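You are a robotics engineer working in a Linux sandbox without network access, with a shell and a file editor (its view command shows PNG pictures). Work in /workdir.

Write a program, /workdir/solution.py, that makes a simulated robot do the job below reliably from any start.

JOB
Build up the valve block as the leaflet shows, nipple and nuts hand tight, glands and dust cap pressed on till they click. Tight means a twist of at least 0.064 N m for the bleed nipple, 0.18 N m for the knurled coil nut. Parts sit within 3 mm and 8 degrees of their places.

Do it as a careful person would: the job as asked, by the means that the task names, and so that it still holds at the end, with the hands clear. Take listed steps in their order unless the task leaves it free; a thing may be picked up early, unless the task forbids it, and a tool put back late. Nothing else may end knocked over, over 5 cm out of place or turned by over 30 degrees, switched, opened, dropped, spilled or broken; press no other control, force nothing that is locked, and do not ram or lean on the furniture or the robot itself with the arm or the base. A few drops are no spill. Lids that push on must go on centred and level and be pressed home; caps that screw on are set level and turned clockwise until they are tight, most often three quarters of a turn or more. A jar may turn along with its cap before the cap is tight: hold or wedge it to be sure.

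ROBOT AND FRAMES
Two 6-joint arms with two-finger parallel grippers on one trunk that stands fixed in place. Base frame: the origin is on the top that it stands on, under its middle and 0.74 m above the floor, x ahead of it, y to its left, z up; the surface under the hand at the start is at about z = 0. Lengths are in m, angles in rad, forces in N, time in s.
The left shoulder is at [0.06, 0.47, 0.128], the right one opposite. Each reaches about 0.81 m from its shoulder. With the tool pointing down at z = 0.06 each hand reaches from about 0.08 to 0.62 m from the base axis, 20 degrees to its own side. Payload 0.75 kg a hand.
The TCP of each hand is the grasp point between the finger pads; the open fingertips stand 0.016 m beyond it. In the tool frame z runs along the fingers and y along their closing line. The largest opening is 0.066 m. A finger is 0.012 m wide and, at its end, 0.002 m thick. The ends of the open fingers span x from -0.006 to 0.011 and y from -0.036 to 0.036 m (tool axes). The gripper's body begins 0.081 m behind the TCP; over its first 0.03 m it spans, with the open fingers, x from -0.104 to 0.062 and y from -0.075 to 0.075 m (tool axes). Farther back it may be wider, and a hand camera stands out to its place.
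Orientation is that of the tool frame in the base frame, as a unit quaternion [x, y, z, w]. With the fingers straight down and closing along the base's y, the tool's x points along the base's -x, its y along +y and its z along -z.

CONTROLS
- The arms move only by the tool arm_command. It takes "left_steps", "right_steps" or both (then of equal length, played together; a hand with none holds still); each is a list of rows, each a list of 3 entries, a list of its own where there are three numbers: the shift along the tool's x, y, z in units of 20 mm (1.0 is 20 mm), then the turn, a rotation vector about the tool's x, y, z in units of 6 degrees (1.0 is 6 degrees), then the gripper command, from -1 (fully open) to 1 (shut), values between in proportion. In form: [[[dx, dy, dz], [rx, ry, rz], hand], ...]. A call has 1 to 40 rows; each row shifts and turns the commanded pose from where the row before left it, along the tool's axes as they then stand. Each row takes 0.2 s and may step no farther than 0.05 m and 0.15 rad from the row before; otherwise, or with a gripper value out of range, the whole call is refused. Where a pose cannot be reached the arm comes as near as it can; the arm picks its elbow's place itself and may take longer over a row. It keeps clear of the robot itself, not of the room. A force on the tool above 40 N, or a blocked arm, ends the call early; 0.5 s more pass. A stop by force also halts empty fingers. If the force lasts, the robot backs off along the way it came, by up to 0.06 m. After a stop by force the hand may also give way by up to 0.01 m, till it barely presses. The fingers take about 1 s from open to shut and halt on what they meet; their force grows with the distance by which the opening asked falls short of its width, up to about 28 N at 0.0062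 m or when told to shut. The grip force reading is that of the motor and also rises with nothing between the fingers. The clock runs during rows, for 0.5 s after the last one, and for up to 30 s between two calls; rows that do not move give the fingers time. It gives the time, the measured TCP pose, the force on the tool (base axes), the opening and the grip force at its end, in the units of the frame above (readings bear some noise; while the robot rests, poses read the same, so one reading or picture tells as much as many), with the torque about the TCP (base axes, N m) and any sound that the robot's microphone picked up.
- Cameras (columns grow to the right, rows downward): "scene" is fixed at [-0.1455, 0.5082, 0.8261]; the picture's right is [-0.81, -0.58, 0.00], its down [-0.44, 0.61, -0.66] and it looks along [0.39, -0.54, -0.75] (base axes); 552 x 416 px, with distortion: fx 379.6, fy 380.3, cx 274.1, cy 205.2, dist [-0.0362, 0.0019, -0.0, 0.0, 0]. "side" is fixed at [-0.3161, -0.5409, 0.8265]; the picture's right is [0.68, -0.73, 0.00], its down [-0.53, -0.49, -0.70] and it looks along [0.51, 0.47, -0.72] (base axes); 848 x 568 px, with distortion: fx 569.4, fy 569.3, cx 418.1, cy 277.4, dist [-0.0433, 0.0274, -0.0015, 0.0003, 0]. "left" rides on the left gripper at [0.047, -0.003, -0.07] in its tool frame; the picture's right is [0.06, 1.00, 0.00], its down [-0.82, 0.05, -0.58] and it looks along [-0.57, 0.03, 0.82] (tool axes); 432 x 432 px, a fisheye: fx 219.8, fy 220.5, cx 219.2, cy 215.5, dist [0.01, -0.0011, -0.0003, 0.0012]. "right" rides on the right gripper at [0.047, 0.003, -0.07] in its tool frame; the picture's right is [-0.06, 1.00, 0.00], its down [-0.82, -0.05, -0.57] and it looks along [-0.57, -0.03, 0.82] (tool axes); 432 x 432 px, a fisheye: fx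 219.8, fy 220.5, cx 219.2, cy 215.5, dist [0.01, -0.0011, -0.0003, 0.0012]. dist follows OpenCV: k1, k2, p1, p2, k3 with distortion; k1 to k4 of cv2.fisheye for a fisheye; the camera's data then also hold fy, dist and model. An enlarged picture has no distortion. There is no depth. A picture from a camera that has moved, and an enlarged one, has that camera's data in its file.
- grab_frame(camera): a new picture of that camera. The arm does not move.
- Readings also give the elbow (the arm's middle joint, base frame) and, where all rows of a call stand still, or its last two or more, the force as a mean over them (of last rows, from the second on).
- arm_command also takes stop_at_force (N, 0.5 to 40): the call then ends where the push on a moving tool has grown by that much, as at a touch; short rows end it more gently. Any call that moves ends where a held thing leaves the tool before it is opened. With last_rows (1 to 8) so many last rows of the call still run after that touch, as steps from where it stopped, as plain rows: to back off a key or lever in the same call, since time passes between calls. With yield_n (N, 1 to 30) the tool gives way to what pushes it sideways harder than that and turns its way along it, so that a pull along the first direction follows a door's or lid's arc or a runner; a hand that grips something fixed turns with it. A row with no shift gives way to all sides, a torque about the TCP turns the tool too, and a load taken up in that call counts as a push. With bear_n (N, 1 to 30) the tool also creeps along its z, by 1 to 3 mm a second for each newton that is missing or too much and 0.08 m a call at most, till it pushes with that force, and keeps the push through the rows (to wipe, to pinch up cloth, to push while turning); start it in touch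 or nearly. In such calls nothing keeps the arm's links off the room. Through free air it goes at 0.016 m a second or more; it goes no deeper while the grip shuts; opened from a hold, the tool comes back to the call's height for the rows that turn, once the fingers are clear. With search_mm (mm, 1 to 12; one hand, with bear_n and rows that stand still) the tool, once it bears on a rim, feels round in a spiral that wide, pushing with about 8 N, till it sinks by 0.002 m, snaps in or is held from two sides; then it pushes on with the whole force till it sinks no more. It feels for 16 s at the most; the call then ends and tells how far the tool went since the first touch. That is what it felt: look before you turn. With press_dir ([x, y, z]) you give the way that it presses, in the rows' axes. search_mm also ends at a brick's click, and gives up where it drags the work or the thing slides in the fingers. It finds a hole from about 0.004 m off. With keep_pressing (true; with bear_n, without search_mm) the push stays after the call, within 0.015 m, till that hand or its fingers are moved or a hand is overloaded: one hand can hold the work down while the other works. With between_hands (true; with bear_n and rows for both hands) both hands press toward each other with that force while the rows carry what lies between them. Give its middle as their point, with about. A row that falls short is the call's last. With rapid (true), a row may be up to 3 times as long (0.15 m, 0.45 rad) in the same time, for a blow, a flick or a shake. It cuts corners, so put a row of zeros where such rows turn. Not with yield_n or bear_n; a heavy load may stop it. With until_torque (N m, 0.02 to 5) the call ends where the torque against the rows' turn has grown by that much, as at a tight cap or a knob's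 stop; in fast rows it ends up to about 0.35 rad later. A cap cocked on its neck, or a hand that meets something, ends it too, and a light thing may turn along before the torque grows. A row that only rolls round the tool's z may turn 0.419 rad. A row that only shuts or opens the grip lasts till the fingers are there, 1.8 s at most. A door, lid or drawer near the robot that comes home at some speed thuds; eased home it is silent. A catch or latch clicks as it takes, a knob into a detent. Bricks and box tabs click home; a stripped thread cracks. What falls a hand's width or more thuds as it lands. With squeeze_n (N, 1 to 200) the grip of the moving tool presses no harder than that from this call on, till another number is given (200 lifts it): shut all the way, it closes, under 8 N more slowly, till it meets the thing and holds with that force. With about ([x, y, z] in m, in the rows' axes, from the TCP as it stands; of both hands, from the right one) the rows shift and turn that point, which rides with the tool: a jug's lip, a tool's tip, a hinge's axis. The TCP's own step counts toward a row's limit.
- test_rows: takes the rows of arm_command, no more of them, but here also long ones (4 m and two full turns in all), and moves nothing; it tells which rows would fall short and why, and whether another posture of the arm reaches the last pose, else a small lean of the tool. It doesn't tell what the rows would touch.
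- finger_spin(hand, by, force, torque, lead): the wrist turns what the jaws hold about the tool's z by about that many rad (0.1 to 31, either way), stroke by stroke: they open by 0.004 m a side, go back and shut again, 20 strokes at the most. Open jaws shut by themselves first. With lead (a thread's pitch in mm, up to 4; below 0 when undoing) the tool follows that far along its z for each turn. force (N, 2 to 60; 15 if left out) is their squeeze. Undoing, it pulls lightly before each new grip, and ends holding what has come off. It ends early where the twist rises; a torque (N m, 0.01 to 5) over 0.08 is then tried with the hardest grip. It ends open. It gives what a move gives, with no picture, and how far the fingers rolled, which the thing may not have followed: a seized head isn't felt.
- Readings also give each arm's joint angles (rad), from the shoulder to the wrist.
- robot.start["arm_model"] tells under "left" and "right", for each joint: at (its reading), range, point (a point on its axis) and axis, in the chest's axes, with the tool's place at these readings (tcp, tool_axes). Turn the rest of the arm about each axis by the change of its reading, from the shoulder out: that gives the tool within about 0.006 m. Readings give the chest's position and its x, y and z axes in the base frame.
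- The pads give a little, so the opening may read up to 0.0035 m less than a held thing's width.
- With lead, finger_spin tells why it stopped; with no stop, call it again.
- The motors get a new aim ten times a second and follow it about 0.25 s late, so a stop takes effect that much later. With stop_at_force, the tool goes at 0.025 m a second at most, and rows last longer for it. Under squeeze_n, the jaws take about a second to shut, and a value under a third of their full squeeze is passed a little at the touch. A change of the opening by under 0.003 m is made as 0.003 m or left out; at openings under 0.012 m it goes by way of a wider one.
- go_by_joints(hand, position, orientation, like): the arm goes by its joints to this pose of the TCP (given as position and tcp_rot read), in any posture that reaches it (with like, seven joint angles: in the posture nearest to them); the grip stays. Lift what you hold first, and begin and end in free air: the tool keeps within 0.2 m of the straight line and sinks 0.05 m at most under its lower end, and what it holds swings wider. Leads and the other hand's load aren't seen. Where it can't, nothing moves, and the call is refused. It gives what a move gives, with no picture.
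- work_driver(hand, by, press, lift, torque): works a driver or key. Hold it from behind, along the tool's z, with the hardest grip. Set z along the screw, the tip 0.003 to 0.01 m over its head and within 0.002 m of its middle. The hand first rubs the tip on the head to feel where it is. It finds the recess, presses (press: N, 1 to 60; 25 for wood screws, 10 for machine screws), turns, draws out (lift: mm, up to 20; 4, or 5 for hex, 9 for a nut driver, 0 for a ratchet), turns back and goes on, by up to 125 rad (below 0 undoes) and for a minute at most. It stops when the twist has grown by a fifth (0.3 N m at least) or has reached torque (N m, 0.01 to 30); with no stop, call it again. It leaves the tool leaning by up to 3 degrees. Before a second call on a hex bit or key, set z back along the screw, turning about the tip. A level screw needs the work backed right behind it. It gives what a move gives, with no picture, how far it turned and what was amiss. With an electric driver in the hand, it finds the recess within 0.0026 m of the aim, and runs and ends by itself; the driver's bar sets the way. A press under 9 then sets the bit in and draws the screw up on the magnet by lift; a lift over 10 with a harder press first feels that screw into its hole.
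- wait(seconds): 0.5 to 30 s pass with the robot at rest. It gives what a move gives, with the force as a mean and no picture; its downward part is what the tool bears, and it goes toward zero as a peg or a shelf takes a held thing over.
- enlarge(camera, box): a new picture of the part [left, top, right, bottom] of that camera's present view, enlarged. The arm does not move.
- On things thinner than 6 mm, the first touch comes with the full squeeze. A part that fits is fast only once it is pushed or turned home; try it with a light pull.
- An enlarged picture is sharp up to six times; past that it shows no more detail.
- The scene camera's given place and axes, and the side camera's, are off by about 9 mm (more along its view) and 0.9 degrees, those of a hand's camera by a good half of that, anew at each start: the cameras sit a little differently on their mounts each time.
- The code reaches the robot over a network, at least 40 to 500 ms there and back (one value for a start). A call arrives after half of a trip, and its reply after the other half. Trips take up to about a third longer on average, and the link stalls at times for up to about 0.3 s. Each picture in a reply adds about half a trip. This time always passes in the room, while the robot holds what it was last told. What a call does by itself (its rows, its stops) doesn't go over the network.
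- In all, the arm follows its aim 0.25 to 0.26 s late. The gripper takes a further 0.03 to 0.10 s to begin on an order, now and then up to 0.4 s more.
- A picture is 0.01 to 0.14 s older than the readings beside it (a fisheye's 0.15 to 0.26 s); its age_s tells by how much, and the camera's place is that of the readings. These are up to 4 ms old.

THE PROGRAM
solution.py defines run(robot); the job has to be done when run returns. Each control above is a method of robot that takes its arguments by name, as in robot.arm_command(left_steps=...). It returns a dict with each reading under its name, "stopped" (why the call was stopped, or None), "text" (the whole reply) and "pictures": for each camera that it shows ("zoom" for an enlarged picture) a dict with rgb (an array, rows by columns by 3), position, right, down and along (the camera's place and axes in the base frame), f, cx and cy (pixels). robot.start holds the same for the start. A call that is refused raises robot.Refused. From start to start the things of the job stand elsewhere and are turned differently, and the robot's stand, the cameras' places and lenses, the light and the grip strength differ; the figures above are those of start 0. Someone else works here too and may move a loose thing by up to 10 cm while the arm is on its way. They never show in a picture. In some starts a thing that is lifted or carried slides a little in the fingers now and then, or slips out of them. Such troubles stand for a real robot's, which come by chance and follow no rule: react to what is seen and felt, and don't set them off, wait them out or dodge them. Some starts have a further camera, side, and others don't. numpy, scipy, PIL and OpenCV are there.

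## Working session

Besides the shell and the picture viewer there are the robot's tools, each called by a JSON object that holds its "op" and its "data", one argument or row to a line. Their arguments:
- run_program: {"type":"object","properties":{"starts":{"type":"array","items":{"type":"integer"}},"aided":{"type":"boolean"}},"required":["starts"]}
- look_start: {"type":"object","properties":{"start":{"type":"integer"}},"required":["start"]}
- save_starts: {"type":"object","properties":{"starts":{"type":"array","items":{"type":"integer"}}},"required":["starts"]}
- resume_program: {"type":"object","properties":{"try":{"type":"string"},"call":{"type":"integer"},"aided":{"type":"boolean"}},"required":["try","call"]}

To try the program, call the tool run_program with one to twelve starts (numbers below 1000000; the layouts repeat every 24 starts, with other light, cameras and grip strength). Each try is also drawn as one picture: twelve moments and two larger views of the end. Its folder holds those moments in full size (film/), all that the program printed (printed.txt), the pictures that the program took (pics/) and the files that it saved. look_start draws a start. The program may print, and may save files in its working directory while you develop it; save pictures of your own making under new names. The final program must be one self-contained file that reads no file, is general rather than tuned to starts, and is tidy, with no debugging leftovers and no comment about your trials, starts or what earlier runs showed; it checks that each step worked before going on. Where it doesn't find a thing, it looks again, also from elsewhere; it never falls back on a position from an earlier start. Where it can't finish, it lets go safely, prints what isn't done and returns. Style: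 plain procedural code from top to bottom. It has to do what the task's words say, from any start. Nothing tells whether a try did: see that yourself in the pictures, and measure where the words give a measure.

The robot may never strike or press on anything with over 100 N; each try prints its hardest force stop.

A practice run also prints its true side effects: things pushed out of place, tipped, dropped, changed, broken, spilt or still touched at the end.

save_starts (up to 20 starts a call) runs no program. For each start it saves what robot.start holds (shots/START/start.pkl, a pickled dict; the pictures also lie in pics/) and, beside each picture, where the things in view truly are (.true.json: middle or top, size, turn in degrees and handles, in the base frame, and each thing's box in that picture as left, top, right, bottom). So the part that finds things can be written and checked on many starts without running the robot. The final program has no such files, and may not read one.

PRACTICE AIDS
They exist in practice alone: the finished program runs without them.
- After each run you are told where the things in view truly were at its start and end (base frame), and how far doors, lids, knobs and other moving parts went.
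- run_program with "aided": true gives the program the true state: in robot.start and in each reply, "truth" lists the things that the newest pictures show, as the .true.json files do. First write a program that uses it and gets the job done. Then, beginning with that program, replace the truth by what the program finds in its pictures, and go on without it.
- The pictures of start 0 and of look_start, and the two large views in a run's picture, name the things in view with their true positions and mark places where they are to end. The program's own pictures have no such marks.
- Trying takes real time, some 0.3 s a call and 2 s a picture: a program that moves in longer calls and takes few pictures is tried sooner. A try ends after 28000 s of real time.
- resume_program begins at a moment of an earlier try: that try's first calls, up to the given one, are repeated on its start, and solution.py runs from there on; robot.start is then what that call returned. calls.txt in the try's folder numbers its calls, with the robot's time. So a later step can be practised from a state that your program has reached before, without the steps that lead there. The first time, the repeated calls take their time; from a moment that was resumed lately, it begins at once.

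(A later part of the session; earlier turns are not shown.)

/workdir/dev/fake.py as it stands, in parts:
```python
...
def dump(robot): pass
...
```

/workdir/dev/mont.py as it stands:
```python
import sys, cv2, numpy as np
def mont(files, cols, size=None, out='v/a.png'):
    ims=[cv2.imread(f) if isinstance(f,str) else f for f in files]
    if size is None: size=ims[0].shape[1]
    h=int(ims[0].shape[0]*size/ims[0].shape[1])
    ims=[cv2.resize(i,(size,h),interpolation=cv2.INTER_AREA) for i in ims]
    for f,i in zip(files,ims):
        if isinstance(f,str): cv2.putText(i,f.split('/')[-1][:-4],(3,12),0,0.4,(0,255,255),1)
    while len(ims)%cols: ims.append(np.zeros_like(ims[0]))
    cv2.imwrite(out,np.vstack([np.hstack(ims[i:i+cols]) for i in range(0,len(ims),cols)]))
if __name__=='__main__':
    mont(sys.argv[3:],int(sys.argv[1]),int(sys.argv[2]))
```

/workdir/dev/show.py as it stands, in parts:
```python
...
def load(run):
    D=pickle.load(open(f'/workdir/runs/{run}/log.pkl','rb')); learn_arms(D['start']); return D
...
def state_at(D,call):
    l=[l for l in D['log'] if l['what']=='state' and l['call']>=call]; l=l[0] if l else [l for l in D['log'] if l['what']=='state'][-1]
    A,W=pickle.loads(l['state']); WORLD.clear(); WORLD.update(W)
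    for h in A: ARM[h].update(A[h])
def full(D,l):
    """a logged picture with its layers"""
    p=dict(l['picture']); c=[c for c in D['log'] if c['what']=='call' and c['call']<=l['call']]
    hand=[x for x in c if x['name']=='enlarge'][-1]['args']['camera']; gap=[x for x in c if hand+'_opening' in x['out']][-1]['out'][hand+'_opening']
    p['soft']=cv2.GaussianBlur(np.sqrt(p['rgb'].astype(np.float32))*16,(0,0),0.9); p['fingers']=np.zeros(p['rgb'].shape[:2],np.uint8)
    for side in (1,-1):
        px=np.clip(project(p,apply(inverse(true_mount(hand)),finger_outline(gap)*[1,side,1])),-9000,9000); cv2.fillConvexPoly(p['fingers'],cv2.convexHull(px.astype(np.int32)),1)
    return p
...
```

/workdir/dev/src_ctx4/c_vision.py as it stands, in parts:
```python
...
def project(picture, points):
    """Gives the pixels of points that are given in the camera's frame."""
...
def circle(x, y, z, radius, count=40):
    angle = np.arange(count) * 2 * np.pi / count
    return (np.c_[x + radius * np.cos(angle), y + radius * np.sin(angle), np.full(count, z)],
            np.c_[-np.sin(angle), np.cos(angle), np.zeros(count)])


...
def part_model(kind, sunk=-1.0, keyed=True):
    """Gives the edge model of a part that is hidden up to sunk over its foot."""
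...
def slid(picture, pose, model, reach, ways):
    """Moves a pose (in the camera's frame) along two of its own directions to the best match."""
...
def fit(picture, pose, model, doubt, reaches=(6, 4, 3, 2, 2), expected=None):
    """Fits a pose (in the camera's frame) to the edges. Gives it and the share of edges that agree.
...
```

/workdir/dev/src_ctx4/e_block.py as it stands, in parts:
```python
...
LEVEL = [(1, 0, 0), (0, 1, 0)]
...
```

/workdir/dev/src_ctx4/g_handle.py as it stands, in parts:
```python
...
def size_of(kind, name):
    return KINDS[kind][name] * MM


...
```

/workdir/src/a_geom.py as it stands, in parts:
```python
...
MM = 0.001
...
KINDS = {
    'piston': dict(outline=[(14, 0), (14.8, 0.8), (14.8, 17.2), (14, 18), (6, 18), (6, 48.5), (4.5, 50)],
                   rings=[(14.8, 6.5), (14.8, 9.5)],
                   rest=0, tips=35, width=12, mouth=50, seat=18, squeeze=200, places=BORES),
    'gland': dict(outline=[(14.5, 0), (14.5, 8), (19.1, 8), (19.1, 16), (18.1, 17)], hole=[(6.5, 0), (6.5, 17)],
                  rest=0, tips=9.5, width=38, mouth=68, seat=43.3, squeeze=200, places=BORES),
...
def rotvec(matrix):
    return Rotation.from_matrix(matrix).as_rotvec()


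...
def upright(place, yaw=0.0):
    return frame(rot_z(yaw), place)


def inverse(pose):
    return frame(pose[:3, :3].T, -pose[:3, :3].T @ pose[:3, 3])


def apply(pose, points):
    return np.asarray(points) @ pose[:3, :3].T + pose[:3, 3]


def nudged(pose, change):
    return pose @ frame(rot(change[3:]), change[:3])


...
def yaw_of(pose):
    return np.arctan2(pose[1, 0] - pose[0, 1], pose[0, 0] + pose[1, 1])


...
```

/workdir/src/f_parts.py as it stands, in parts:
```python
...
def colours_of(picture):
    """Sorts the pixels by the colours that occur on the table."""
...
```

```bash
cd /workdir/dev; python3 stat.py 'seal' 015_start0 015_start1 015_start2 015_start3 015_start4 015_start5 015_start6 015_start8 015_start9 015_start10 015_start12 015_start13 | cut -c1-330
```

```text
0  508 seal [471 seal look0.77 d4 r l+0.00 c0.8 dn1/+1 w27 | h0.58(-0,1,-0) e0.8/+1 e0.7/-1 e0.3/-2 | h0.59(-0,0,0) e0.3/+1 e0.1/-1 e0.4/-3 SEEN(m0.87 c0.7 dz-1) 
0  538 seal [512 seal look0.92 d4 r l+0.00 c0.8 dn0/+1 w27 | h0.35(1,0,1) e0.4/-3 e0.3/-4 SEEN(m0.86 c0.8 dz+1) 
0  569 seal [542 seal look0.91 d4 r l+0.00 c0.6 dn0/+0 w27 | h0.37(0,-0,-0) e0.6/-3 e0.4/-6 SEEN(m0.87 c0.7 dz+1) 
1  507 seal [483 seal look0.78 d2 r l+0.00 c0.7 dn0/-0 w27 | h0.31(2,0,-1) e0.3/+1 e1.0/-2 e1.1/-2 e0.6/-8 SEEN(m0.89 c0.7 dz-0) 
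1  539 seal [512 seal look0.58 d1 r l+0.00 c0.8 dn1/-1 w27 | h0.58(2,1,-0) e0.1/-2 e0.2/-6 SEEN(m0.88 c0.7 dz-0) 
1  576 seal [547 seal look0.57 d2 r l+0.00 c0.6 dn1/-0 w27 | h0.37(1,0,-0) e0.5/-3 e0.8/-6 SEEN(m0.89 c0.7 dz+1) 
2  522 seal [465 seal look0.75 d2 r l+0.00 c0.7 dn1/-1 w27 | h0.57(1,1,-1) e1.3/-1 e1.0/-2 | h0.62(-0,0,1) e0.9/+1 e1.4/+0 e1.0/-2 | h0.60(-0,0,2) e0.9/+1 e1.0/-1 e1.1/-7 SEEN(m0.83 c0.7 dz+2) 
2  555 seal [526 seal look0.57 d1 r l+0.00 c0.8 dn1/-0 w27 | h0.33(1,0,-1) e0.6/-1 e0.4/-4 SEEN(m0.83 c0.7 dz+0) 
2  587 seal [559 seal look0.28 d0 r l+0.00 c0.6 dn1/-0 w27 | h0.41(1,0,-1) e0.5/-2 e0.1/-3 e1.0/-8 SEEN(m0.91 c0.7 dz+2) 
3 1121 failed [467 seal look0.41 d2 l l-0.12 c1.2 dn1/-1 w27 | h0.36(1,0,-1) e0.5/-2 | h0.27(1,0,-1) e0.8/+1 e0.5/-2 e0.9/-2 | h0.28(-0,0,-0) e0.6/-1 e0.4/-3 | h0.20(2,0,0) e0.3/+1 e0.4/-4 | h0.18(1,-0,0) e1.1/+1 | h0.16(1,0,-1) e0.5/+1 e0.6/+1 TROUBLE@553 it would not go in SEEN(m0.07 c0.0 dz+43) SURVEY9 [588 seal look0.44 d1 l
4  758 seal [444 seal look0.82 d2 r l+0.00 c0.7 dn0/+1 w27 | h0.62(1,0,0) e0.4/-0 e0.4/-1 e0.3/-2 | h0.30(0,0,-2) e0.4/+0 e0.5/-2 e0.4/-3 | h0.26(-0,0,-1) e0.7/-3 e0.7/-3 | h0.23(0,0,-1) e0.3/-3 | h0.35(-0,0,-2) e0.8/-2 e0.6/-5 | h0.35(0,-0,-1) e0.4/-3 e0.5/-3 TROUBLE@529 it would not go in SEEN(m0.07 c0.0 dz+14) SURVEY9 [564 se
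4  788 seal [762 seal look0.80 d2 r l+0.00 c0.8 dn1/+0 w26 | h0.48(1,0,-0) e0.3/-1 e0.2/-4 SEEN(m0.87 c0.7 dz+1) 
4  816 seal [792 seal look0.94 d1 r l+0.00 c0.6 dn0/-0 w27 | h0.60(1,1,0) e0.2/-1 e0.4/-3 SEEN(m0.88 c0.7 dz+2) 
5 1451 failed [456 seal look0.08 d1 TROUBLE@456 it is not where it was SEEN(m0.09 c0.0 dz+44) SURVEY9 [491 seal look0.42 d1 TROUBLE@642 it is out of reach SEEN(m0.09 c0.0 dz+44) SURVEY9 [677 seal look0.38 d1 TROUBLE@828 it is out of reach SEEN(m0.08 c0.0 dz+13) SURVEY9 [863 seal look0.61 d2 TROUBLE@1014 it is out of reach SEEN(m
5 1774 seal [1456 seal look0.42 d3 l l+0.00 c0.9 dn2/-1 w27 | h0.47(3,1,-2) e1.1/-2 e0.8/-3 | h0.40(0,-0,0) e0.9/-1 e0.9/-2 e1.6/-3 | h0.22(1,-0,0) e1.5/+1 e0.3/-4 | h0.20(0,-0,-0) e0.6/+1 e1.8/-4 | h0.14(3,0,1) e0.7/+1 e0.6/-7 | h0.10(-3,-0,-0) TROUBLE@1556  9 : the force on the tool passe SEEN(m0.08 c0.0 dz+52) SURVEY8 [1593 s
5 1816 seal [1785 seal look0.51 d2 l l+0.00 c0.7 dn1/-0 w27 | h0.29(1,0,-1) e1.1/+1 e0.6/-3 SEEN(m0.86 c0.7 dz-3) 
6  534 seal [492 seal look0.82 d0 r l+0.00 c0.7 dn0/+0 w27 | h0.67(0,0,0) e0.5/-2 e1.0/-3 | h0.60(-0,0,0) e0.4/+1 e0.5/-3 SEEN(m0.88 c0.7 dz+2) 
6  567 seal [538 seal look0.83 d1 r l+0.00 c0.8 dn1/-0 w27 | h0.51(0,0,0) e0.9/+0 e0.8/-1 e0.5/-5 SEEN(m0.86 c0.7 dz-0) 
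6  594 seal [571 seal look0.95 d1 r l+0.00 c0.6 dn1/+0 w27 | h0.58(0,1,-0) e0.2/-3 SEEN(m0.92 c0.7 dz-1) 
8  460 seal [437 seal look0.83 d1 r l+0.00 c0.7 dn1/-1 w27 | h0.42(-0,0,-1) e1.1/+1 e0.5/-4 SEEN(m0.87 c0.7 dz-1) 
8  488 seal [464 seal look0.53 d2 r l+0.00 c0.7 dn2/+1 w27 | h0.26(1,0,-0) e0.8/-3 e0.7/-3 SEEN(m0.86 c0.7 dz+1) 
8  564 failed [492 seal look0.88 d2 r l+0.00 c0.6 dn0/+1 w27 | h0.30(2,0,-1) e0.6/-1 e0.7/-3 e0.4/-5 | h0.14(0,-0,0) e0.1/-3 e0.6/-5 TROUBLE@532  14 : the held thing left the to SEEN(m0.06 c0.0 dz+44) SURVEY5 
9  479 seal [442 seal look0.80 d1 r l+0.00 c0.7 dn0/+0 w27 | h0.57(1,1,0) e0.3/-5 | h0.21(-1,-0,-0) e0.3/-1 e0.4/-6 SEEN(m0.84 c0.7 dz+2) 
9  510 seal [483 seal look0.78 d2 r l+0.00 c0.8 dn0/-1 w27 | h0.32(2,0,-1) e0.7/-3 e1.0/-6 SEEN(m0.85 c0.7 dz+1) 
9  545 seal [514 seal look0.82 d2 r l+0.00 c0.6 dn1/-1 w27 | h0.36(2,0,-0) e0.7/-2 e0.5/-4 SEEN(m0.88 c0.7 dz+1) 
10  652 seal [620 seal look0.27 d1 r l+0.00 c0.7 dn1/-0 w27 | h0.29(1,0,-0) e0.5/+1 e0.3/-2 e0.5/-4 SEEN(m0.85 c0.7 dz+2) 
10  687 seal [656 seal look0.86 d0 r l+0.00 c0.7 dn1/-1 w27 | h0.17(2,0,-0) e0.3/-0 e0.5/-3 e0.6/-4 SEEN(m0.86 c0.7 dz+0) 
10  716 seal [691 seal look0.31 d2 r l+0.00 c0.8 dn1/+1 w27 | h0.30(1,0,-0) e0.3/-2 e1.1/-6 SEEN(m0.85 c0.7 dz+1) 
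12  641 seal [615 seal look0.73 d1 l l+0.00 c0.8 dn2/-1 w27 | h0.50(1,0,1) e0.5/-3 e0.2/-3 SEEN(m0.88 c0.7 dz-1) 
12  688 seal [661 seal look0.69 d4 l l+0.00 c0.8 dn1/+1 w27 | h0.45(2,1,1) e0.6/-1 e0.6/-5 SEEN(m0.85 c0.7 dz-0) 
12  716 seal [692 seal look0.83 d2 l l+0.00 c0.6 dn1/-0 w27 | h0.34(1,1,-0) e0.2/-2 e0.4/-5 SEEN(m0.88 c0.7 dz+0) 
13  573 seal [494 seal look0.94 d3 r l+0.00 c0.7 dn0/-1 w27 | h0.57(-1,0,0) e0.8/-2 e0.5/-3 | h0.47(0,0,-1) e0.4/+1 e0.5/-3 | h0.41(-0,-0,1) e0.5/+0 e0.7/+0 | h0.54(-0,0,1) e1.4/-0 e1.0/-1 | h0.54(-0,0,0) e0.3/+1 e0.4/-3 SEEN(m0.89 c0.7 dz+0) 
13  602 seal [577 seal look0.94 d2 r l+0.00 c0.8 dn1/+0 w27 | h0.62(-1,0,-0) e0.2/-0 e0.1/-4 SEEN(m0.89 c0.7 dz+2) 
13  630 seal [606 seal look0.83 d3 r l+0.00 c0.6 dn1/+1 w27 | h0.71(-0,1,-0) e0.7/-0 e0.2/-4 SEEN(m0.90 c0.7 dz-1) 
```

View /workdir/start0/pics/000_side.png

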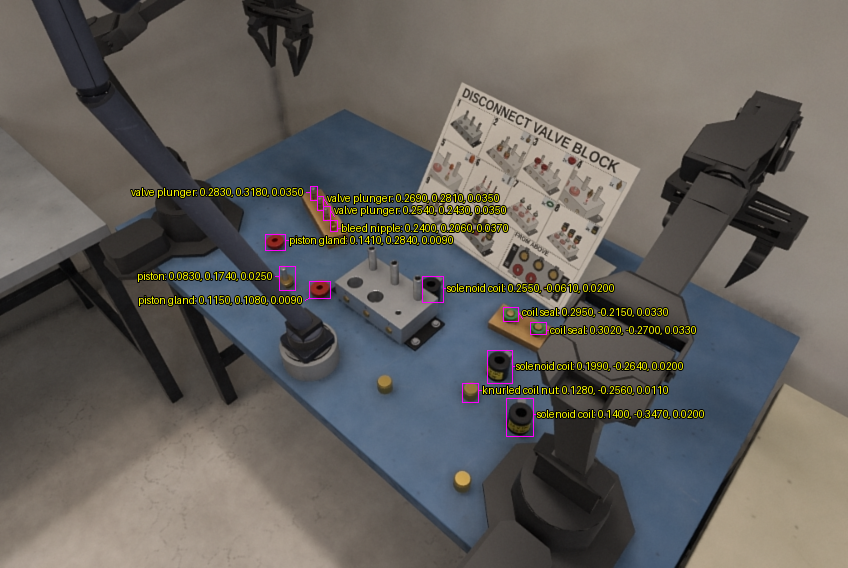

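```bash
cd /workdir/dev; python3 show.py 015_start0 n 476 506 | cut -c1-170; echo; python3 show.py 015_start6 n 498 532| cut -c1-170; echo; python3 show.py 015_start9 n 448 478| cut -c1-170
```

```text
476 grip kind=seal width=27.0 held=[ 2.5  0.  13.9]
479 held kind=seal share=0.58 change=[-0.4  0.5  0.6  0.2 -0.2  0. ]
480 block share=0.90 change=[-0.   0.5  0.1 -0.   0.1 -0.3]
482 aim tries=1 missing=[-0.3  0.2]
483 enter gap=[-0.   0.2  6.1] F=[0.2 3.  2. ]
483 aim tries=0 missing=[0.1 0. ]
484 enter gap=[-0.1 -0.8  0.9] F=[-1.9 -5.7 -0.4]
485 enter gap=[-0.1 -0.7 -1.3] F=[-1.7 -5.6  1. ]
486 enter gap=[-0.  -0.3 -1.7] F=[-0.1 -0.1  4.8]
489 held kind=seal share=0.59 change=[-0.2  0.   0.2  0.1  0.2  0. ]
490 block share=0.92 change=[ 0.1  0.2  0.3 -0.   0.  -0.3]
492 aim tries=1 missing=[-0.2 -0.2]
493 enter gap=[0.4 1.3 7.7] F=[-1.1 -6.1  0.3]
494 aim tries=1 missing=[0.5 0.2]
495 enter gap=[-0.3 -0.   1.2] F=[-1.2 -7.1  0.8]
496 enter gap=[-0.   0.1 -1.3] F=[-3.1 -6.8 -0.3]
497 enter gap=[-0.   0.4 -3.1] F=[-0.1 -2.   2.9]
498 lower to=87.6 gap=[ 0.3  0.4 87. ] F=[2.4 9.2 0.9]
499 lower to=75.9 gap=[ 0.7  0.8 80.8] F=[0.2 1.1 4.2]
501 lower to=64.2 gap=[ 0.6 -0.  67.7] F=[1.8 3.1 2.4]
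502 lower to=52.5 gap=[ 0.4  0.7 59.1] F=[-0.5 -2.1  4.1]

498 grip kind=seal width=27.2 held=[ 2.4  0.  14.8]
501 held kind=seal share=0.67 change=[ 0.1  0.2  0.4  0.3  0.3 -0. ]
502 block share=0.91 change=[ 0.6 -0.4 -0.2  0.   0.  -0. ]
504 aim tries=1 missing=[-0.1 -0.4]
505 enter gap=[-0.  -0.5  6.5] F=[-2.4 -8.1 -1.6]
506 aim tries=1 missing=[-0.3 -0.5]
507 enter gap=[0.4 1.6 3.8] F=[-0.2 -4.2  0.6]
508 enter gap=[ 0.2  0.4 -1.8] F=[ -3.5 -12.7  -2.8]
509 enter gap=[ 0.3  1.  -2.9] F=[0.7 2.8 5.1]
512 held kind=seal share=0.60 change=[-0.1  0.   0.1  0.1  0.1  0. ]
513 block share=0.91 change=[ 0.6 -0.2 -0.3 -0.  -0.  -0. ]
518 aim tries=4 missing=[ 0.  -0.5]
519 enter gap=[-0.   0.4 11.4] F=[-0.4 -1.6  1.4]
519 aim tries=0 missing=[ 0.1 -0. ]
520 enter gap=[-0.5  0.2  4.2] F=[ 1.6 -0.3  2.4]
521 enter gap=[0.3 0.3 0.6] F=[ 0.1 -4.9  0.4]
522 enter gap=[-0.2 -0.4 -3.2] F=[ -2.6 -10.7  -2. ]
523 lower to=87.0 gap=[-0.  -0.5 87.3] F=[ 0.8  0.1 -0.7]
524 lower to=75.5 gap=[-0.1 -0.4 80.4] F=[1.7 5.6 4.2]
526 lower to=64.0 gap=[-0.3 -0.2 69.6] F=[0.4 3.6 3.9]
528 lower to=52.5 gap=[-0.7 -0.8 58.4] F=[-1.5 -3.2  1.8]

448 down miss=[0.1 0.2 0. ]
449 grip kind=seal width=26.9 held=[ 3.  -0.  15.1]
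452 held kind=seal share=0.57 change=[ 1.1 -0.3  0.8 -0.   0.  -0. ]
453 block share=0.90 change=[ 0.1  0.1 -0.2  0.  -0.  -0. ]
456 aim tries=2 missing=[ 0.1 -0. ]
457 enter gap=[0.6 0.1 6.1] F=[-0.7 -4.6  0. ]
457 aim tries=0 missing=[-0.5  0.2]
458 enter gap=[0.3 0.4 2.7] F=[-1.1 -5.   4.5]
459 enter gap=[ 0.1  0.2 -5.4] F=[-2.9 -9.8 -0.4]
460 lower to=85.4 gap=[ 0.2  0.7 93.8] F=[3.  9.9 7. ]
464 held kind=seal share=0.21 change=[-1.2 -0.1 -0.1 -0.1 -0.2  0. ]
465 block share=0.91 change=[-0.   0.1 -0.1  0.   0.  -0. ]
467 aim tries=1 missing=[-0.  -0.2]
468 enter gap=[ 0.3 -0.1  4.6] F=[-1.8 -4.2  0.6]
468 aim tries=0 missing=[-0.3  0.3]
469 enter gap=[-0.2 -0.2 -0.7] F=[ -3.9 -11.1   1.2]
470 enter gap=[ 0.1 -0.3 -6. ] F=[-2.4 -6.7  0. ]
471 lower to=85.0 gap=[ 0.  -0.3 80.8] F=[ 4.1 14.   0.5]
472 lower to=74.2 gap=[-0.4  0.1 72.4] F=[ 3.1 12.1  1.2]
473 lower to=63.3 gap=[-0.4  0.2 64. ] F=[1.  2.1 3.3]
474 lower to=52.5 gap=[-0.4 -0.1 53.7] F=[0.4 1.3 1.8]
```

```bash
cd /workdir/dev; cat > ../t47.py <<'EOF'
import sys; sys.path.insert(0,'/workdir/dev')
from show import *
import collections
S=collections.defaultdict(list)
for n in (0,1,2,3,4,5,6,8,9,10,12,13):
    D=load('015_start%d'%n); first=False
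    for l in D['log']:
        if l['what']=='grip': first=True; g=l
        if l['what']=='held' and first:
            first=False; c=l['change']; S[l['kind']].append((n,l['call'],l['share'],*(c[:3,3]*1000),*np.degrees(rotvec(c[:3,:3]))))
for k,v in S.items():
    v=np.array(v); m=np.median(v,0); print(k,len(v),'med',np.round(m[2],2),m[3:],'sd',v[:,3:].std(0))
    for r in v:
        if r[2]<m[2]-.25 or np.abs(r[3:6]-m[3:6]).max()>2.2 or np.abs(r[6:8]-m[6:8]).max()>2.5: print('    ',int(r[0]),int(r[1]),'%.2f'%r[2],r[3:])
EOF
python3 ../t47.py; cat ../t41.py
```

```text
piston 24 med 0.77 [-0.1  0.   0.5  0.1  0.1 -0. ] sd [0.4 0.3 0.4 0.2 0.2 0. ]
gland 24 med 0.66 [ 0.1 -0.   0.6 -0.1 -0.2 -0. ] sd [0.5 0.3 0.4 0.1 0.3 0. ]
     8 137 0.39 [ 0.5 -0.1 -0.2 -0.1  0.2 -0. ]
nipple 12 med 0.49 [ 0.3 -0.   0.3 -0.1  0.4  0.1] sd [0.7 0.3 0.1 0.2 0.4 0.5]
cap 12 med 0.27 [ 0.9 -0.2  0.1 -0.  -0.  -0. ] sd [0.8 0.6 0.3 0.1 0.5 0. ]
plunger 35 med 0.58 [ 0.4 -0.   0.2  0.1  0.3 -0. ] sd [0.9 0.3 0.2 0.3 0.5 0. ]
     5 375 0.35 [ 2.9 -0.5  0.2 -0.2 -0.7  0. ]
     5 434 0.44 [ 3.2 -0.5  0.1 -0.3 -0.8 -0. ]
     13 405 0.31 [ 1.5  0.2  0.1  0.1 -0.6  0. ]
seal 41 med 0.41 [ 1.1  0.2  0.3  0.  -0.2 -0. ] sd [0.8 0.4 0.2 0.3 0.6 0. ]
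     3 826 0.16 [ 0.8 -0.1 -0.1  0.   0.9 -0. ]
     3 970 0.15 [1.3 0.1 0.1 0.  0.6 0. ]
coil 36 med 0.65 [0.1 0.3 0.9 0.  0.1 0.2] sd [0.8 0.4 0.6 0.2 0.2 0.8]
     10 896 0.62 [-3.   0.3  1.1  0.1 -0.1  0.6]
nut 25 med 0.47 [ 1.2  0.2 -0.2 -0.   1.2  0. ] sd [0.8 0.4 0.3 0.2 1.1 0. ]
     8 1196 0.41 [ 0.5  0.6  0.3 -0.4 -1.9 -0. ]
     8 1305 0.41 [ 0.8  0.7 -0.  -0.1 -1.9 -0. ]
from dev.show import *
from dev.mont import mont
# raw + overlay pairs
ims=[]
for a in sys.argv[2:]:
    s,c=a.split(':'); D=load(sys.argv[1]+'_start'+s); L=[l for l in D['log'] if 'picture' in l and l['call']>=int(c.rstrip('albh')) and l['what'][0]==c[-1]]
    l=L[0]; p=l['picture']; im=p['rgb'][...,::-1].copy(); pose=l.get('pose')
    if l['what']=='after': pose=l['block']@[x for x in D['log'] if x['what']=='seen' and x['call']==l['call']][0]['local']
    seen=inverse(p['pose'])@pose; WORLD['fitted']=l['fitted']; pts,_=(block_model if l['what']=='block' else part_model(l['kind']))(inverse(seen)[:3,3])
    raw=im.copy()
    for u in project(p,apply(seen,pts)): cv2.circle(im,tuple(np.round(u).astype(int)),1,(255,0,255),-1)
    cv2.putText(im,'%s %d'%(s,l['call']),(3,20),0,.7,(0,255,255),2); ims+=[raw,im]
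mont(ims,min(4,len(ims)),430)
```

```bash
cd /workdir; python3 t41.py 015 9:452h 9:464h 3:826h 5:1470h 10:660h 8:500h
```

```text
(no output)
```

View /workdir/v/a.png

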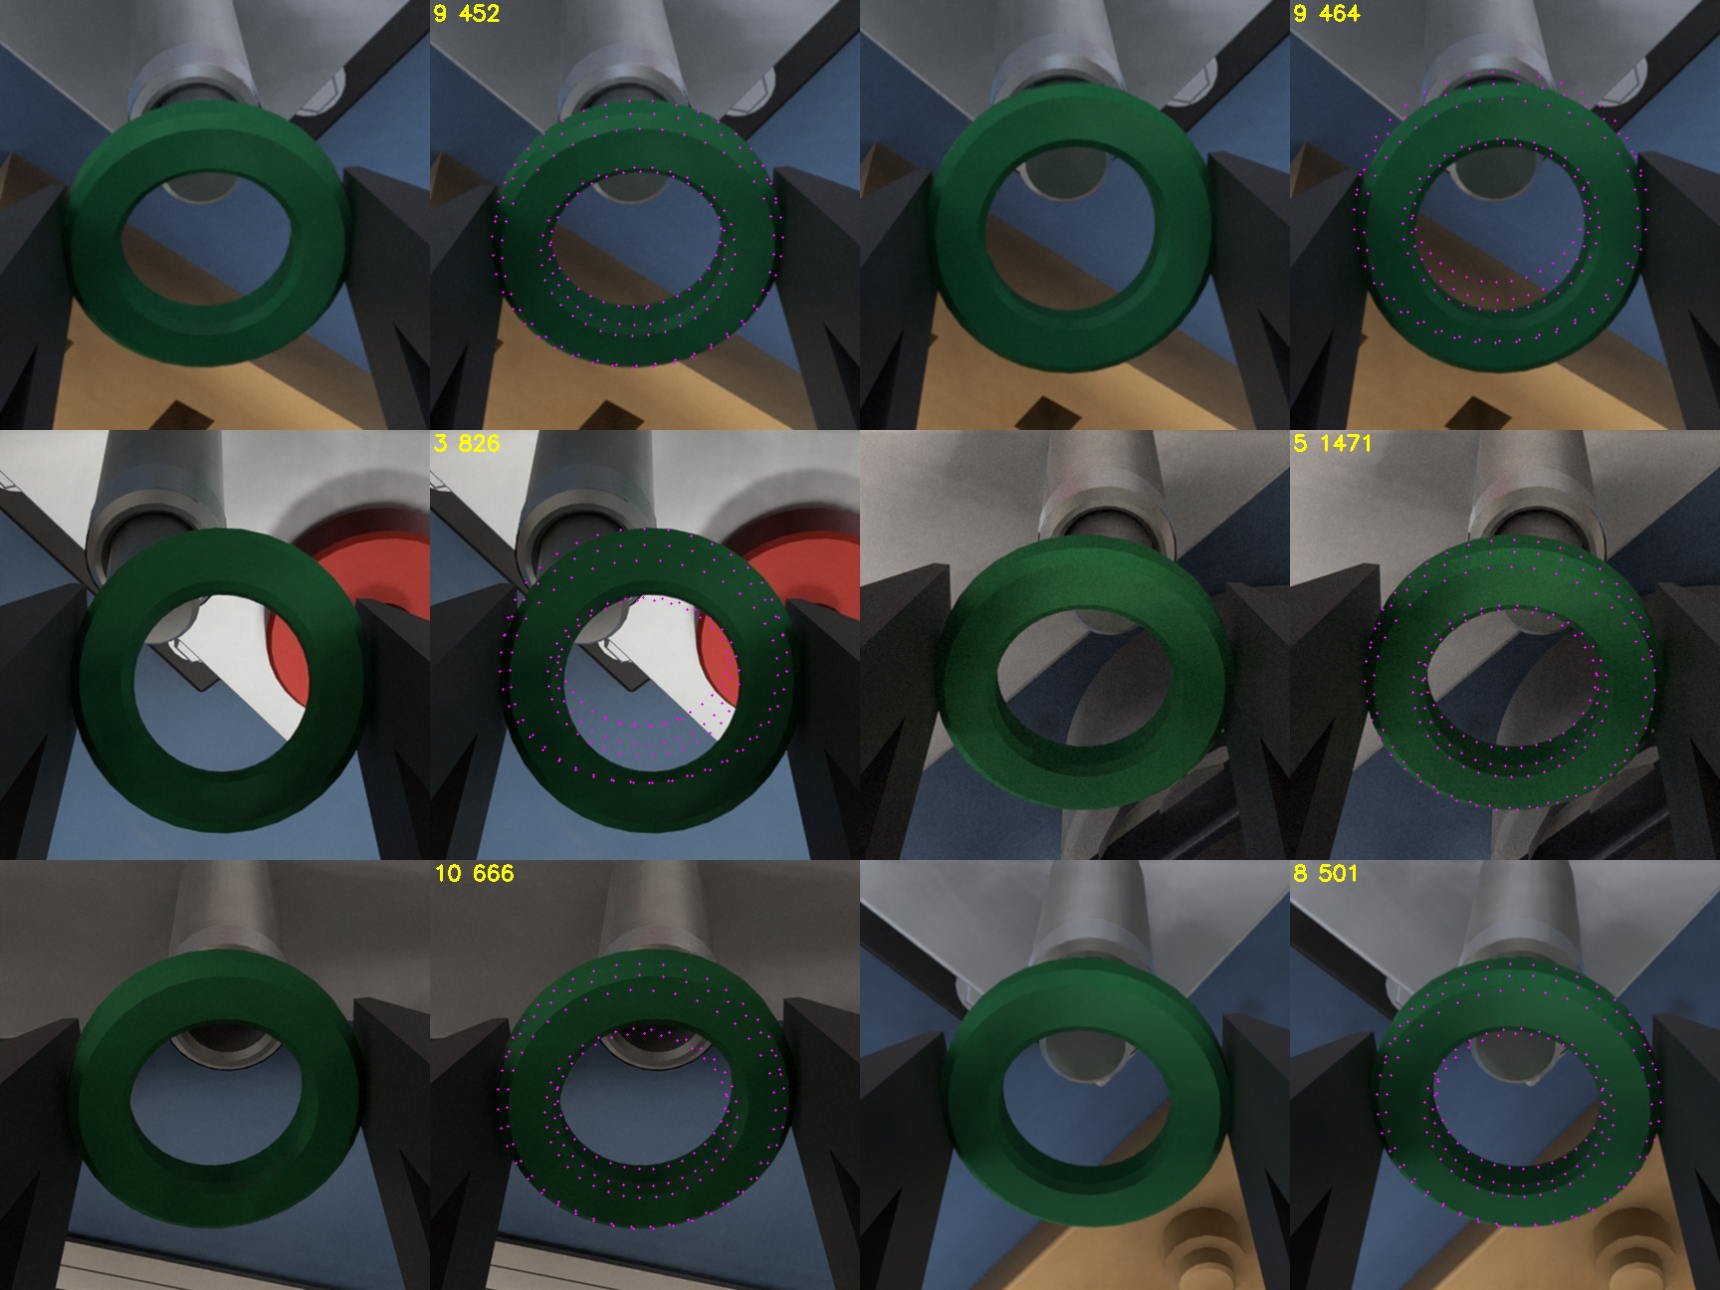

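```bash
cd /workdir; cat > t48.py <<'EOF'
import sys; sys.path.insert(0,'/workdir/dev')
from show import *
from mont import mont
import collections,os
if not os.path.exists('held.pkl'):
    H=[]
    for n in (0,1,2,3,4,5,6,8,9,10,12,13):
        D=load('015_start%d'%n); k=0
        for l in D['log']:
            if l['what']=='grip': k=0
            if l['what']=='held':
                state_at(D,l['call']); p=full(D,l); p.pop('soft'); H.append(dict(n=n,call=l['call'],k=k,kind=l['kind'],before=l['before'],now=l['now'],share=l['share'],mount=l['mount'],picture=p)); k+=1
    pickle.dump(H,open('held.pkl','wb'))
H=pickle.load(open('held.pkl','rb'))
def new(picture,kind,held,mount):
    lens=inverse(mount)
    pinch=upright([0,0,max(size_of(kind,'tips'),0)+.0025],-yaw_of(np.diag([-1,1,-1])@held[:3,:3]))
    whole=part_model(kind)
    def model(eye):
        points,directions=whole(apply(pinch,eye)); return apply(inverse(pinch),points),directions@pinch[:3,:3]
    expected=lens@held@pinch; R=[]
    for pivot in ((0,-.15,.15,-.3,.3,-.45,.45) if kind=='seal' else (0,-.1,.1)):
        guess=nudged(expected,[0,0,0,0,pivot,0])
        seen=slid(picture,guess,model,25,LEVEL)
        seen,share=fit(picture,seen,model,(.002,.001,ZD,.01,.1,.03),(6,4,3,2,2),guess)
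        R.append((share-.1*abs(pivot),share,seen))
    _,share,seen=max(R,key=lambda r:r[0])
    return inverse(lens)@seen@inverse(pinch),share,inverse(expected)@seen
ZD=.002
kind=sys.argv[1]; ims=[]; V=[]
for h in H:
    if h['kind']!=kind or (h['k']>0)!=(sys.argv[2]=='1'): continue
    p=dict(h['picture']); p['soft']=cv2.GaussianBlur(np.sqrt(p['rgb'].astype(np.float32))*16,(0,0),0.9)
    now,share,c=new(p,kind,h['before'],h['mount'])
    V.append((h['share'],share,*(c[:3,3]*1000),*np.degrees(rotvec(c[:3,:3]))[:2],*((now-h['now'])[:3,3]*1000)))
    if len(sys.argv)>3: print(h['n'],h['call'],'%.2f %.2f'%V[-1][:2],np.array(V[-1][2:]))
    im=p['rgb'][...,::-1].copy(); seen=inverse(h['mount'])@now
    for u in project(p,apply(seen,part_model(kind)(inverse(seen)[:3,3])[0])): cv2.circle(im,tuple(np.round(u).astype(int)),1,(255,0,255),-1)
    cv2.putText(im,'%d %d %.2f'%(h['n'],h['call'],share),(3,20),0,.7,(0,255,255),2); ims.append((share,im))
V=np.array(V); print(kind,'share %.2f -> %.2f min %.2f'%(*V[:,:2].mean(0),V[:,1].min()),'mean',V[:,2:].mean(0),'sd',V[:,2:].std(0))
mont([i for _,i in sorted(ims,key=lambda x:x[0])[:8]],4,400)
EOF
python3 t48.py seal 0 v
```

```text
0 479 0.58 0.54 [-0.7  0.5  1.   0.2  0.5  0.3  0.  -0.4]
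0 520 0.35 0.50 [ 0.4  0.4  1.   0.2  1.1  0.7  0.  -0.8]
0 552 0.37 0.44 [-0.7  0.5  0.8  0.6  1.   0.7  0.1 -0.8]
1 491 0.31 0.39 [ 1.2  0.8  1.   0.4  0.6  0.8  0.1 -0.7]
1 522 0.58 0.48 [ 1.4  0.7  0.7 -0.   0.4  0.1 -0.1 -0. ]
1 557 0.37 0.46 [-0.1  0.8  1.5 -0.5  0.9  1.   0.3 -1.4]
2 473 0.57 0.54 [ 0.4 -0.2  1.5 -0.1  1.9  0.6  0.1 -0.8]
2 536 0.33 0.37 [-0.  -0.2  1.6  0.3  0.4  1.  -0.2 -1.3]
2 569 0.41 0.58 [ 0.2 -0.1  1.3  0.3  0.   0.7 -0.  -0.8]
3 475 0.36 0.49 [-0.5  0.4  2.1 -0.1  0.7  1.2  0.  -1.7]
3 596 0.17 0.20 [ 1.4  0.7  0.7 -0.1 -6.1 -0.2  0.9 -0.5]
3 699 0.44 0.51 [ 0.5  0.5  1.8  0.1 -1.1  1.2  0.2 -1.6]
3 826 0.16 0.18 [ 1.6  0.7 -1.7  0.  -0.8 -0.7  0.8  1.7]
3 970 0.15 0.16 [ 1.   0.2  0.1 -0.   0.3  0.3  0.1  0. ]
3 1018 0.21 0.51 [ 0.2  0.5  3.4  0.1  0.   2.1 -0.6 -3.3]
4 452 0.62 0.57 [ 0.8  0.1  0.5 -0.1  0.7  0.1 -0.  -0.1]
4 572 0.45 0.45 [ 1.   0.2  0.7  0.4  1.   0.4  0.1 -0.4]
4 707 0.57 0.55 [ 1.2  0.1  0.6 -0.3  1.   0.2 -0.  -0.3]
4 772 0.48 0.51 [ 1.2  0.1  0.2 -0.1  0.4 -0.  -0.   0.1]
4 801 0.60 0.60 [ 0.5  0.1  0.4 -0.1  0.7  0.  -0.   0.1]
5 1471 0.47 0.48 [ 1.2  0.8  2.6 -0.1 -0.6  1.4  0.3 -1.9]
5 1720 0.27 0.45 [ 1.2  0.8  1.3 -0.  -4.   1.   0.4 -1.4]
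5 1798 0.29 0.59 [-0.3  0.8  2.4  0.4  0.2  1.5 -0.4 -2.3]
6 501 0.67 0.51 [ 0.1  0.2  0.3  0.   0.7  0.1 -0.   0.1]
6 549 0.51 0.47 [ 0.4  0.1  0.3 -0.1  0.7  0.2 -0.1 -0.1]
6 580 0.58 0.53 [-0.2  0.2  0.9 -0.2  0.9  0.4  0.  -0.4]
8 445 0.42 0.47 [-0.5  0.7  1.1  0.3  0.7  0.4  0.1 -0.7]
8 472 0.26 0.49 [ 0.3  0.7  1.7  0.1  0.8  1.   0.4 -1.7]
8 501 0.30 0.35 [ 0.8  0.9  1.1  0.3  0.2  0.9 -0.1 -1.1]
9 452 0.57 0.56 [ 0.9 -0.3  1.2 -0.2  0.8  0.3 -0.  -0.4]
9 493 0.32 0.33 [ 1.2 -0.2  0.8  0.5 -0.8  0.6 -0.1 -0.7]
9 525 0.36 0.42 [ 0.5 -0.4  1.8 -0.5  0.8  1.2  0.  -1.6]
10 628 0.29 0.55 [-0.6  0.3  1.8 -0.   0.6  1.2 -0.1 -1.5]
10 666 0.17 0.21 [ 1.5  0.  -0.2 -0.2 -2.2  0.2  0.4  0.4]
10 701 0.30 0.52 [-0.1  0.4  1.8 -0.2  1.3  1.   0.4 -1.7]
12 625 0.50 0.55 [ 0.6  0.5  1.2 -0.3  0.5  0.8  0.  -0.8]
12 672 0.45 0.57 [ 1.3  0.6  1.1 -0.5  0.   0.6  0.1 -0.6]
12 700 0.34 0.43 [ 0.4  0.5  0.9  0.6  0.6  0.5 -0.  -0.3]
13 502 0.57 0.45 [-0.6 -0.1  0.4  0.2  0.3  0.1  0.  -0.2]
13 587 0.62 0.41 [-0.6 -0.2  0.2 -0.1  0.1  0.1  0.  -0.1]
13 614 0.71 0.53 [-0.5 -0.   0.4  0.2  0.3  0.  -0.   0.2]
seal share 0.42 -> 0.46 min 0.16 mean [ 0.4  0.3  1.   0.   0.1  0.6  0.1 -0.7] sd [0.7 0.4 0.8 0.3 1.4 0.5 0.3 0.9]
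```

View /workdir/v/a.png

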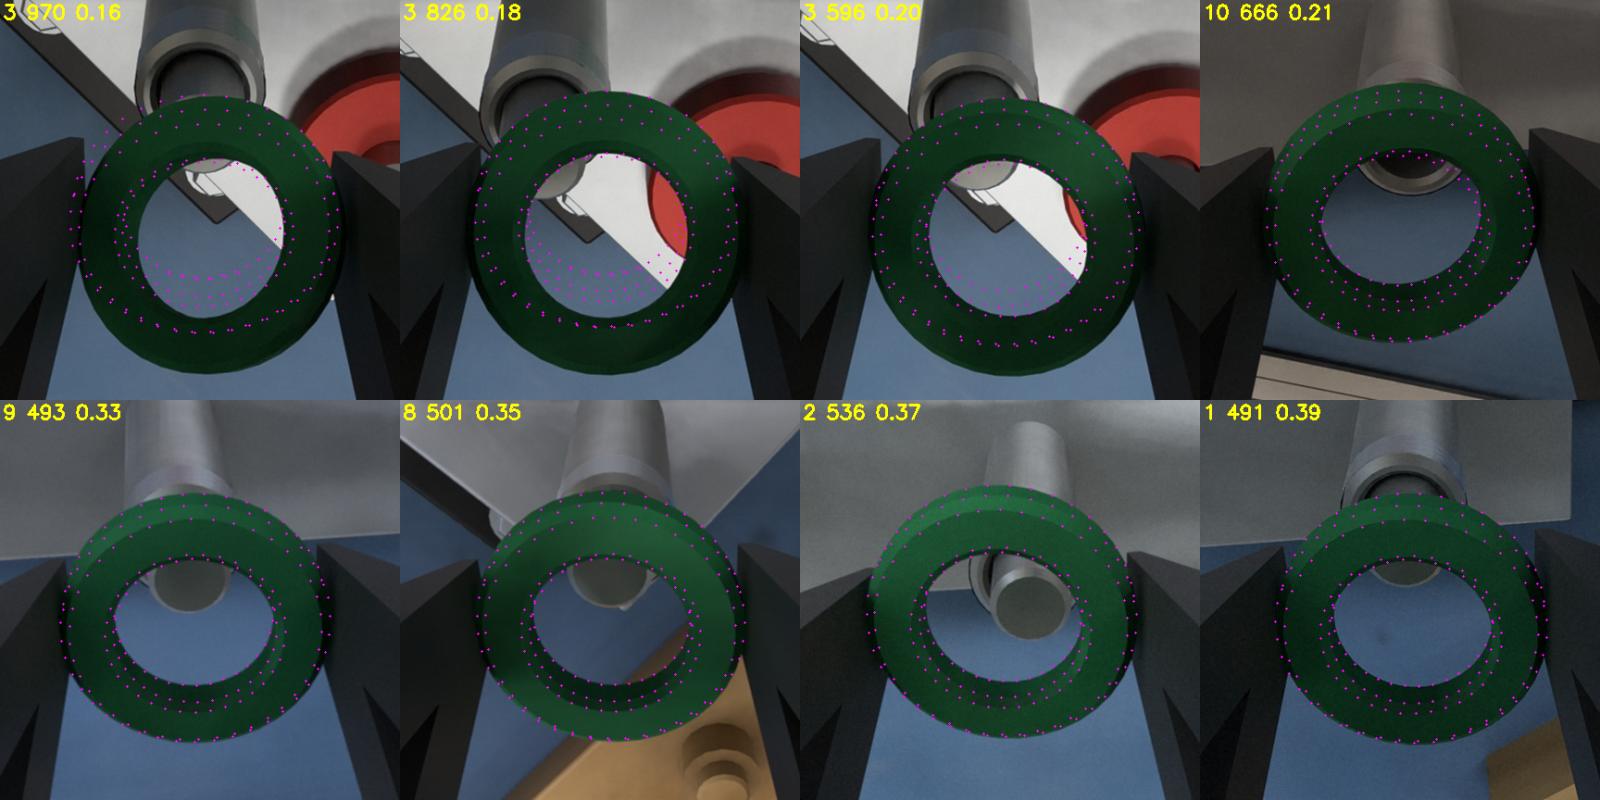

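```bash
cd /workdir; cat > t49.py <<'EOF'
import sys,time; sys.path.insert(0,'/workdir/dev')
from show import *
from mont import mont
from scipy.optimize import minimize
H=pickle.load(open('held.pkl','rb'))
def silhouette(picture,kind,pose):
    def filled(corners):
        points=np.vstack([circle(0,0,z*MM,r*MM)[0] for r,z in corners])
        hull=cv2.convexHull(np.clip(project(picture,apply(pose,points))*16,-99999,99999).astype(np.int32))
        return cv2.fillConvexPoly(np.zeros_like(picture['fingers']),hull,1,shift=4)>0
    outline=KINDS[kind]['outline']
    body=np.any([filled(pair) for pair in zip(outline,outline[1:])],axis=0)
    return body&~np.all([filled([c]) for c in KINDS[kind].get('hole',[(0,0)])],axis=0)
def new(picture,kind,held,mount):
    lens=inverse(mount)
    pinch=upright([0,0,.0025],-yaw_of(np.diag([-1,1,-1])@held[:3,:3]))
    expected=lens@held@pinch
    mask=colours_of(picture)['green']; free=picture['fingers']==0
    def pose(v): return nudged(expected,[v[0]*MM,v[1]*MM,v[2]*MM,0,v[3]*.1,0])@inverse(pinch)
    def cost(v):
        s=silhouette(picture,kind,pose(v)); return ((s^mask)&free).sum()/mask.sum()+1e-4*(v@v)
    r=minimize(cost,np.zeros(4),method='Nelder-Mead',options=dict(initial_simplex=np.vstack([np.zeros(4),np.eye(4)*1.5]),xatol=.03,fatol=1))
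    return mount@pose(r.x),1-r.fun,r.x*[1,1,1,5.73],r.nfev
kind='seal'; ims=[]; V=[]; t=time.time()
for h in H:
    if h['kind']!=kind or (h['k']>0)!=(sys.argv[1]=='1'): continue
    p=dict(h['picture'])
    now,share,c,n=new(p,kind,h['before'],h['mount'])
    V.append((h['share'],share,*c,*((now-h['now'])[:3,3]*1000)))
    if len(sys.argv)>2: print(h['n'],h['call'],'%.2f %.2f'%V[-1][:2],np.array(V[-1][2:]),n)
    im=p['rgb'][...,::-1].copy(); seen=inverse(h['mount'])@now
    for u in project(p,apply(seen,part_model(kind)(inverse(seen)[:3,3])[0])): cv2.circle(im,tuple(np.round(u).astype(int)),1,(255,0,255),-1)
    cv2.drawContours(im,cv2.findContours(colours_of(p)['green'].astype(np.uint8),cv2.RETR_LIST,cv2.CHAIN_APPROX_NONE)[0],-1,(255,255,0),1)
    cv2.putText(im,'%d %d %.2f'%(h['n'],h['call'],share),(3,20),0,.7,(0,255,255),2); ims.append((share,im))
V=np.array(V); print(kind,'share %.2f -> %.2f min %.2f'%(*V[:,:2].mean(0),V[:,1].min()),'med',np.median(V[:,2:],0),'sd',V[:,2:].std(0),(time.time()-t)/len(V))
mont([i for _,i in sorted(ims,key=lambda x:x[0])[:8]],4,400)
EOF
python3 t49.py 0 v
```

```text
0 479 0.58 0.98 [-0.5  0.5  0.6 -0.1  0.1 -0.  -0. ] 67
0 520 0.35 0.98 [ 0.6  0.4  0.5  0.3  0.5 -0.  -0.4] 76
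0 552 0.37 0.96 [-0.7  0.5  0.8  0.8  0.7  0.1 -0.8] 67
1 491 0.31 0.96 [ 1.6  0.8  0.2 -1.2  0.3  0.1  0.2] 71
1 522 0.58 0.98 [ 1.4  0.8  0.6  0.   0.1 -0.   0. ] 101
1 557 0.37 0.97 [ 0.1  0.7  1.2 -0.3  0.7  0.2 -1. ] 98
2 473 0.57 0.98 [ 0.7 -0.2  0.8  0.3  0.3 -0.  -0.1] 68
2 536 0.33 0.97 [ 0.1 -0.   1.4 -0.1  0.8 -0.1 -1.1] 71
2 569 0.41 0.98 [ 0.3 -0.1  1.1 -0.4  0.6 -0.  -0.6] 76
3 475 0.36 0.97 [ 0.2  0.5  0.9 -1.7  0.5  0.1 -0.5] 80
3 596 0.17 0.95 [  0.2   0.9   3.9 -40.6  -0.9   1.1  -4.2] 131
3 699 0.44 0.97 [ 1.1  0.6  1.  -2.1  0.7  0.3 -0.7] 78
3 826 0.16 0.98 [ -0.7   0.5   4.8 -36.1  -0.6   0.7  -5.4] 92
3 970 0.15 0.92 [  1.1   0.9   2.7 -26.8  -1.3   0.8  -2.8] 94
3 1018 0.21 0.98 [ 0.1  0.6  3.7  0.6  2.3 -0.5 -3.6] 113
4 452 0.62 0.98 [ 0.6  0.1  0.8  1.8  0.3  0.  -0.4] 75
4 572 0.45 0.97 [ 1.2  0.1  0.3 -0.   0.1  0.1  0. ] 83
4 707 0.57 0.98 [ 1.1  0.1  0.7  0.1  0.2 -0.  -0.3] 73
4 772 0.48 0.98 [ 1.1  0.   0.3  0.2  0.  -0.1  0. ] 64
4 801 0.60 0.98 [ 0.5  0.1  0.4  0.5 -0.  -0.   0.2] 68
5 1471 0.47 0.97 [ 1.1  0.7  2.9  1.   1.5  0.3 -2.2] 107
5 1720 0.27 0.95 [ 1.3  0.7  0.8 -6.2  0.8  0.3 -0.9] 64
5 1798 0.29 0.99 [-0.2  0.8  2.5  0.5  1.5 -0.4 -2.3] 120
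6 501 0.67 0.98 [ 0.2  0.2  0.2  0.1 -0.1 -0.   0.2] 64
6 549 0.51 0.98 [ 0.3  0.1  0.4  0.7  0.2 -0.1 -0.2] 62
6 580 0.58 0.97 [-0.2  0.1  1.   0.3  0.4 -0.  -0.5] 110
8 445 0.42 0.98 [-0.9  0.8  1.7  0.8  0.8  0.2 -1.2] 93
8 472 0.26 0.98 [ 0.8  0.6  0.4 -2.2  0.3  0.4 -0.4] 84
8 501 0.30 0.96 [ 1.   0.7  0.4 -2.2  0.6 -0.3 -0.4] 95
9 452 0.57 0.98 [ 1.1 -0.3  0.7  0.2  0.1 -0.   0.1] 78
9 493 0.32 0.97 [ 1.  -0.2  1.1 -0.9  0.8 -0.1 -1. ] 67
9 525 0.36 0.97 [ 1.  -0.4  0.9 -0.   0.7  0.1 -0.7] 70
10 628 0.29 0.98 [-0.8  0.4  2.2  1.1  1.4  0.  -1.9] 109
10 666 0.17 0.94 [ 0.4 -0.   1.2 -3.4  1.3  0.4 -1.1] 59
10 701 0.30 0.98 [-0.3  0.5  2.2  1.7  1.2  0.5 -2.1] 89
12 625 0.50 0.98 [ 0.9  0.5  0.8 -0.3  0.5  0.1 -0.4] 84
12 672 0.45 0.97 [ 1.9  0.6  0.1 -1.5 -0.   0.2  0.4] 76
12 700 0.34 0.97 [ 0.6  0.6  0.7  0.3  0.3  0.1 -0.1] 69
13 502 0.57 0.98 [-0.7 -0.1  0.5  1.3  0.2  0.  -0.3] 67
13 587 0.62 0.98 [-0.8 -0.2  0.6  1.8  0.3  0.  -0.5] 69
13 614 0.71 0.98 [-0.6 -0.   0.7  1.   0.2 -0.  -0.1] 59
seal share 0.42 -> 0.97 min 0.92 med [ 0.5  0.5  0.8  0.1  0.3  0.  -0.5] sd [0.7 0.4 1.1 9.2 0.6 0.3 1.2] 0.07530084470423257
```

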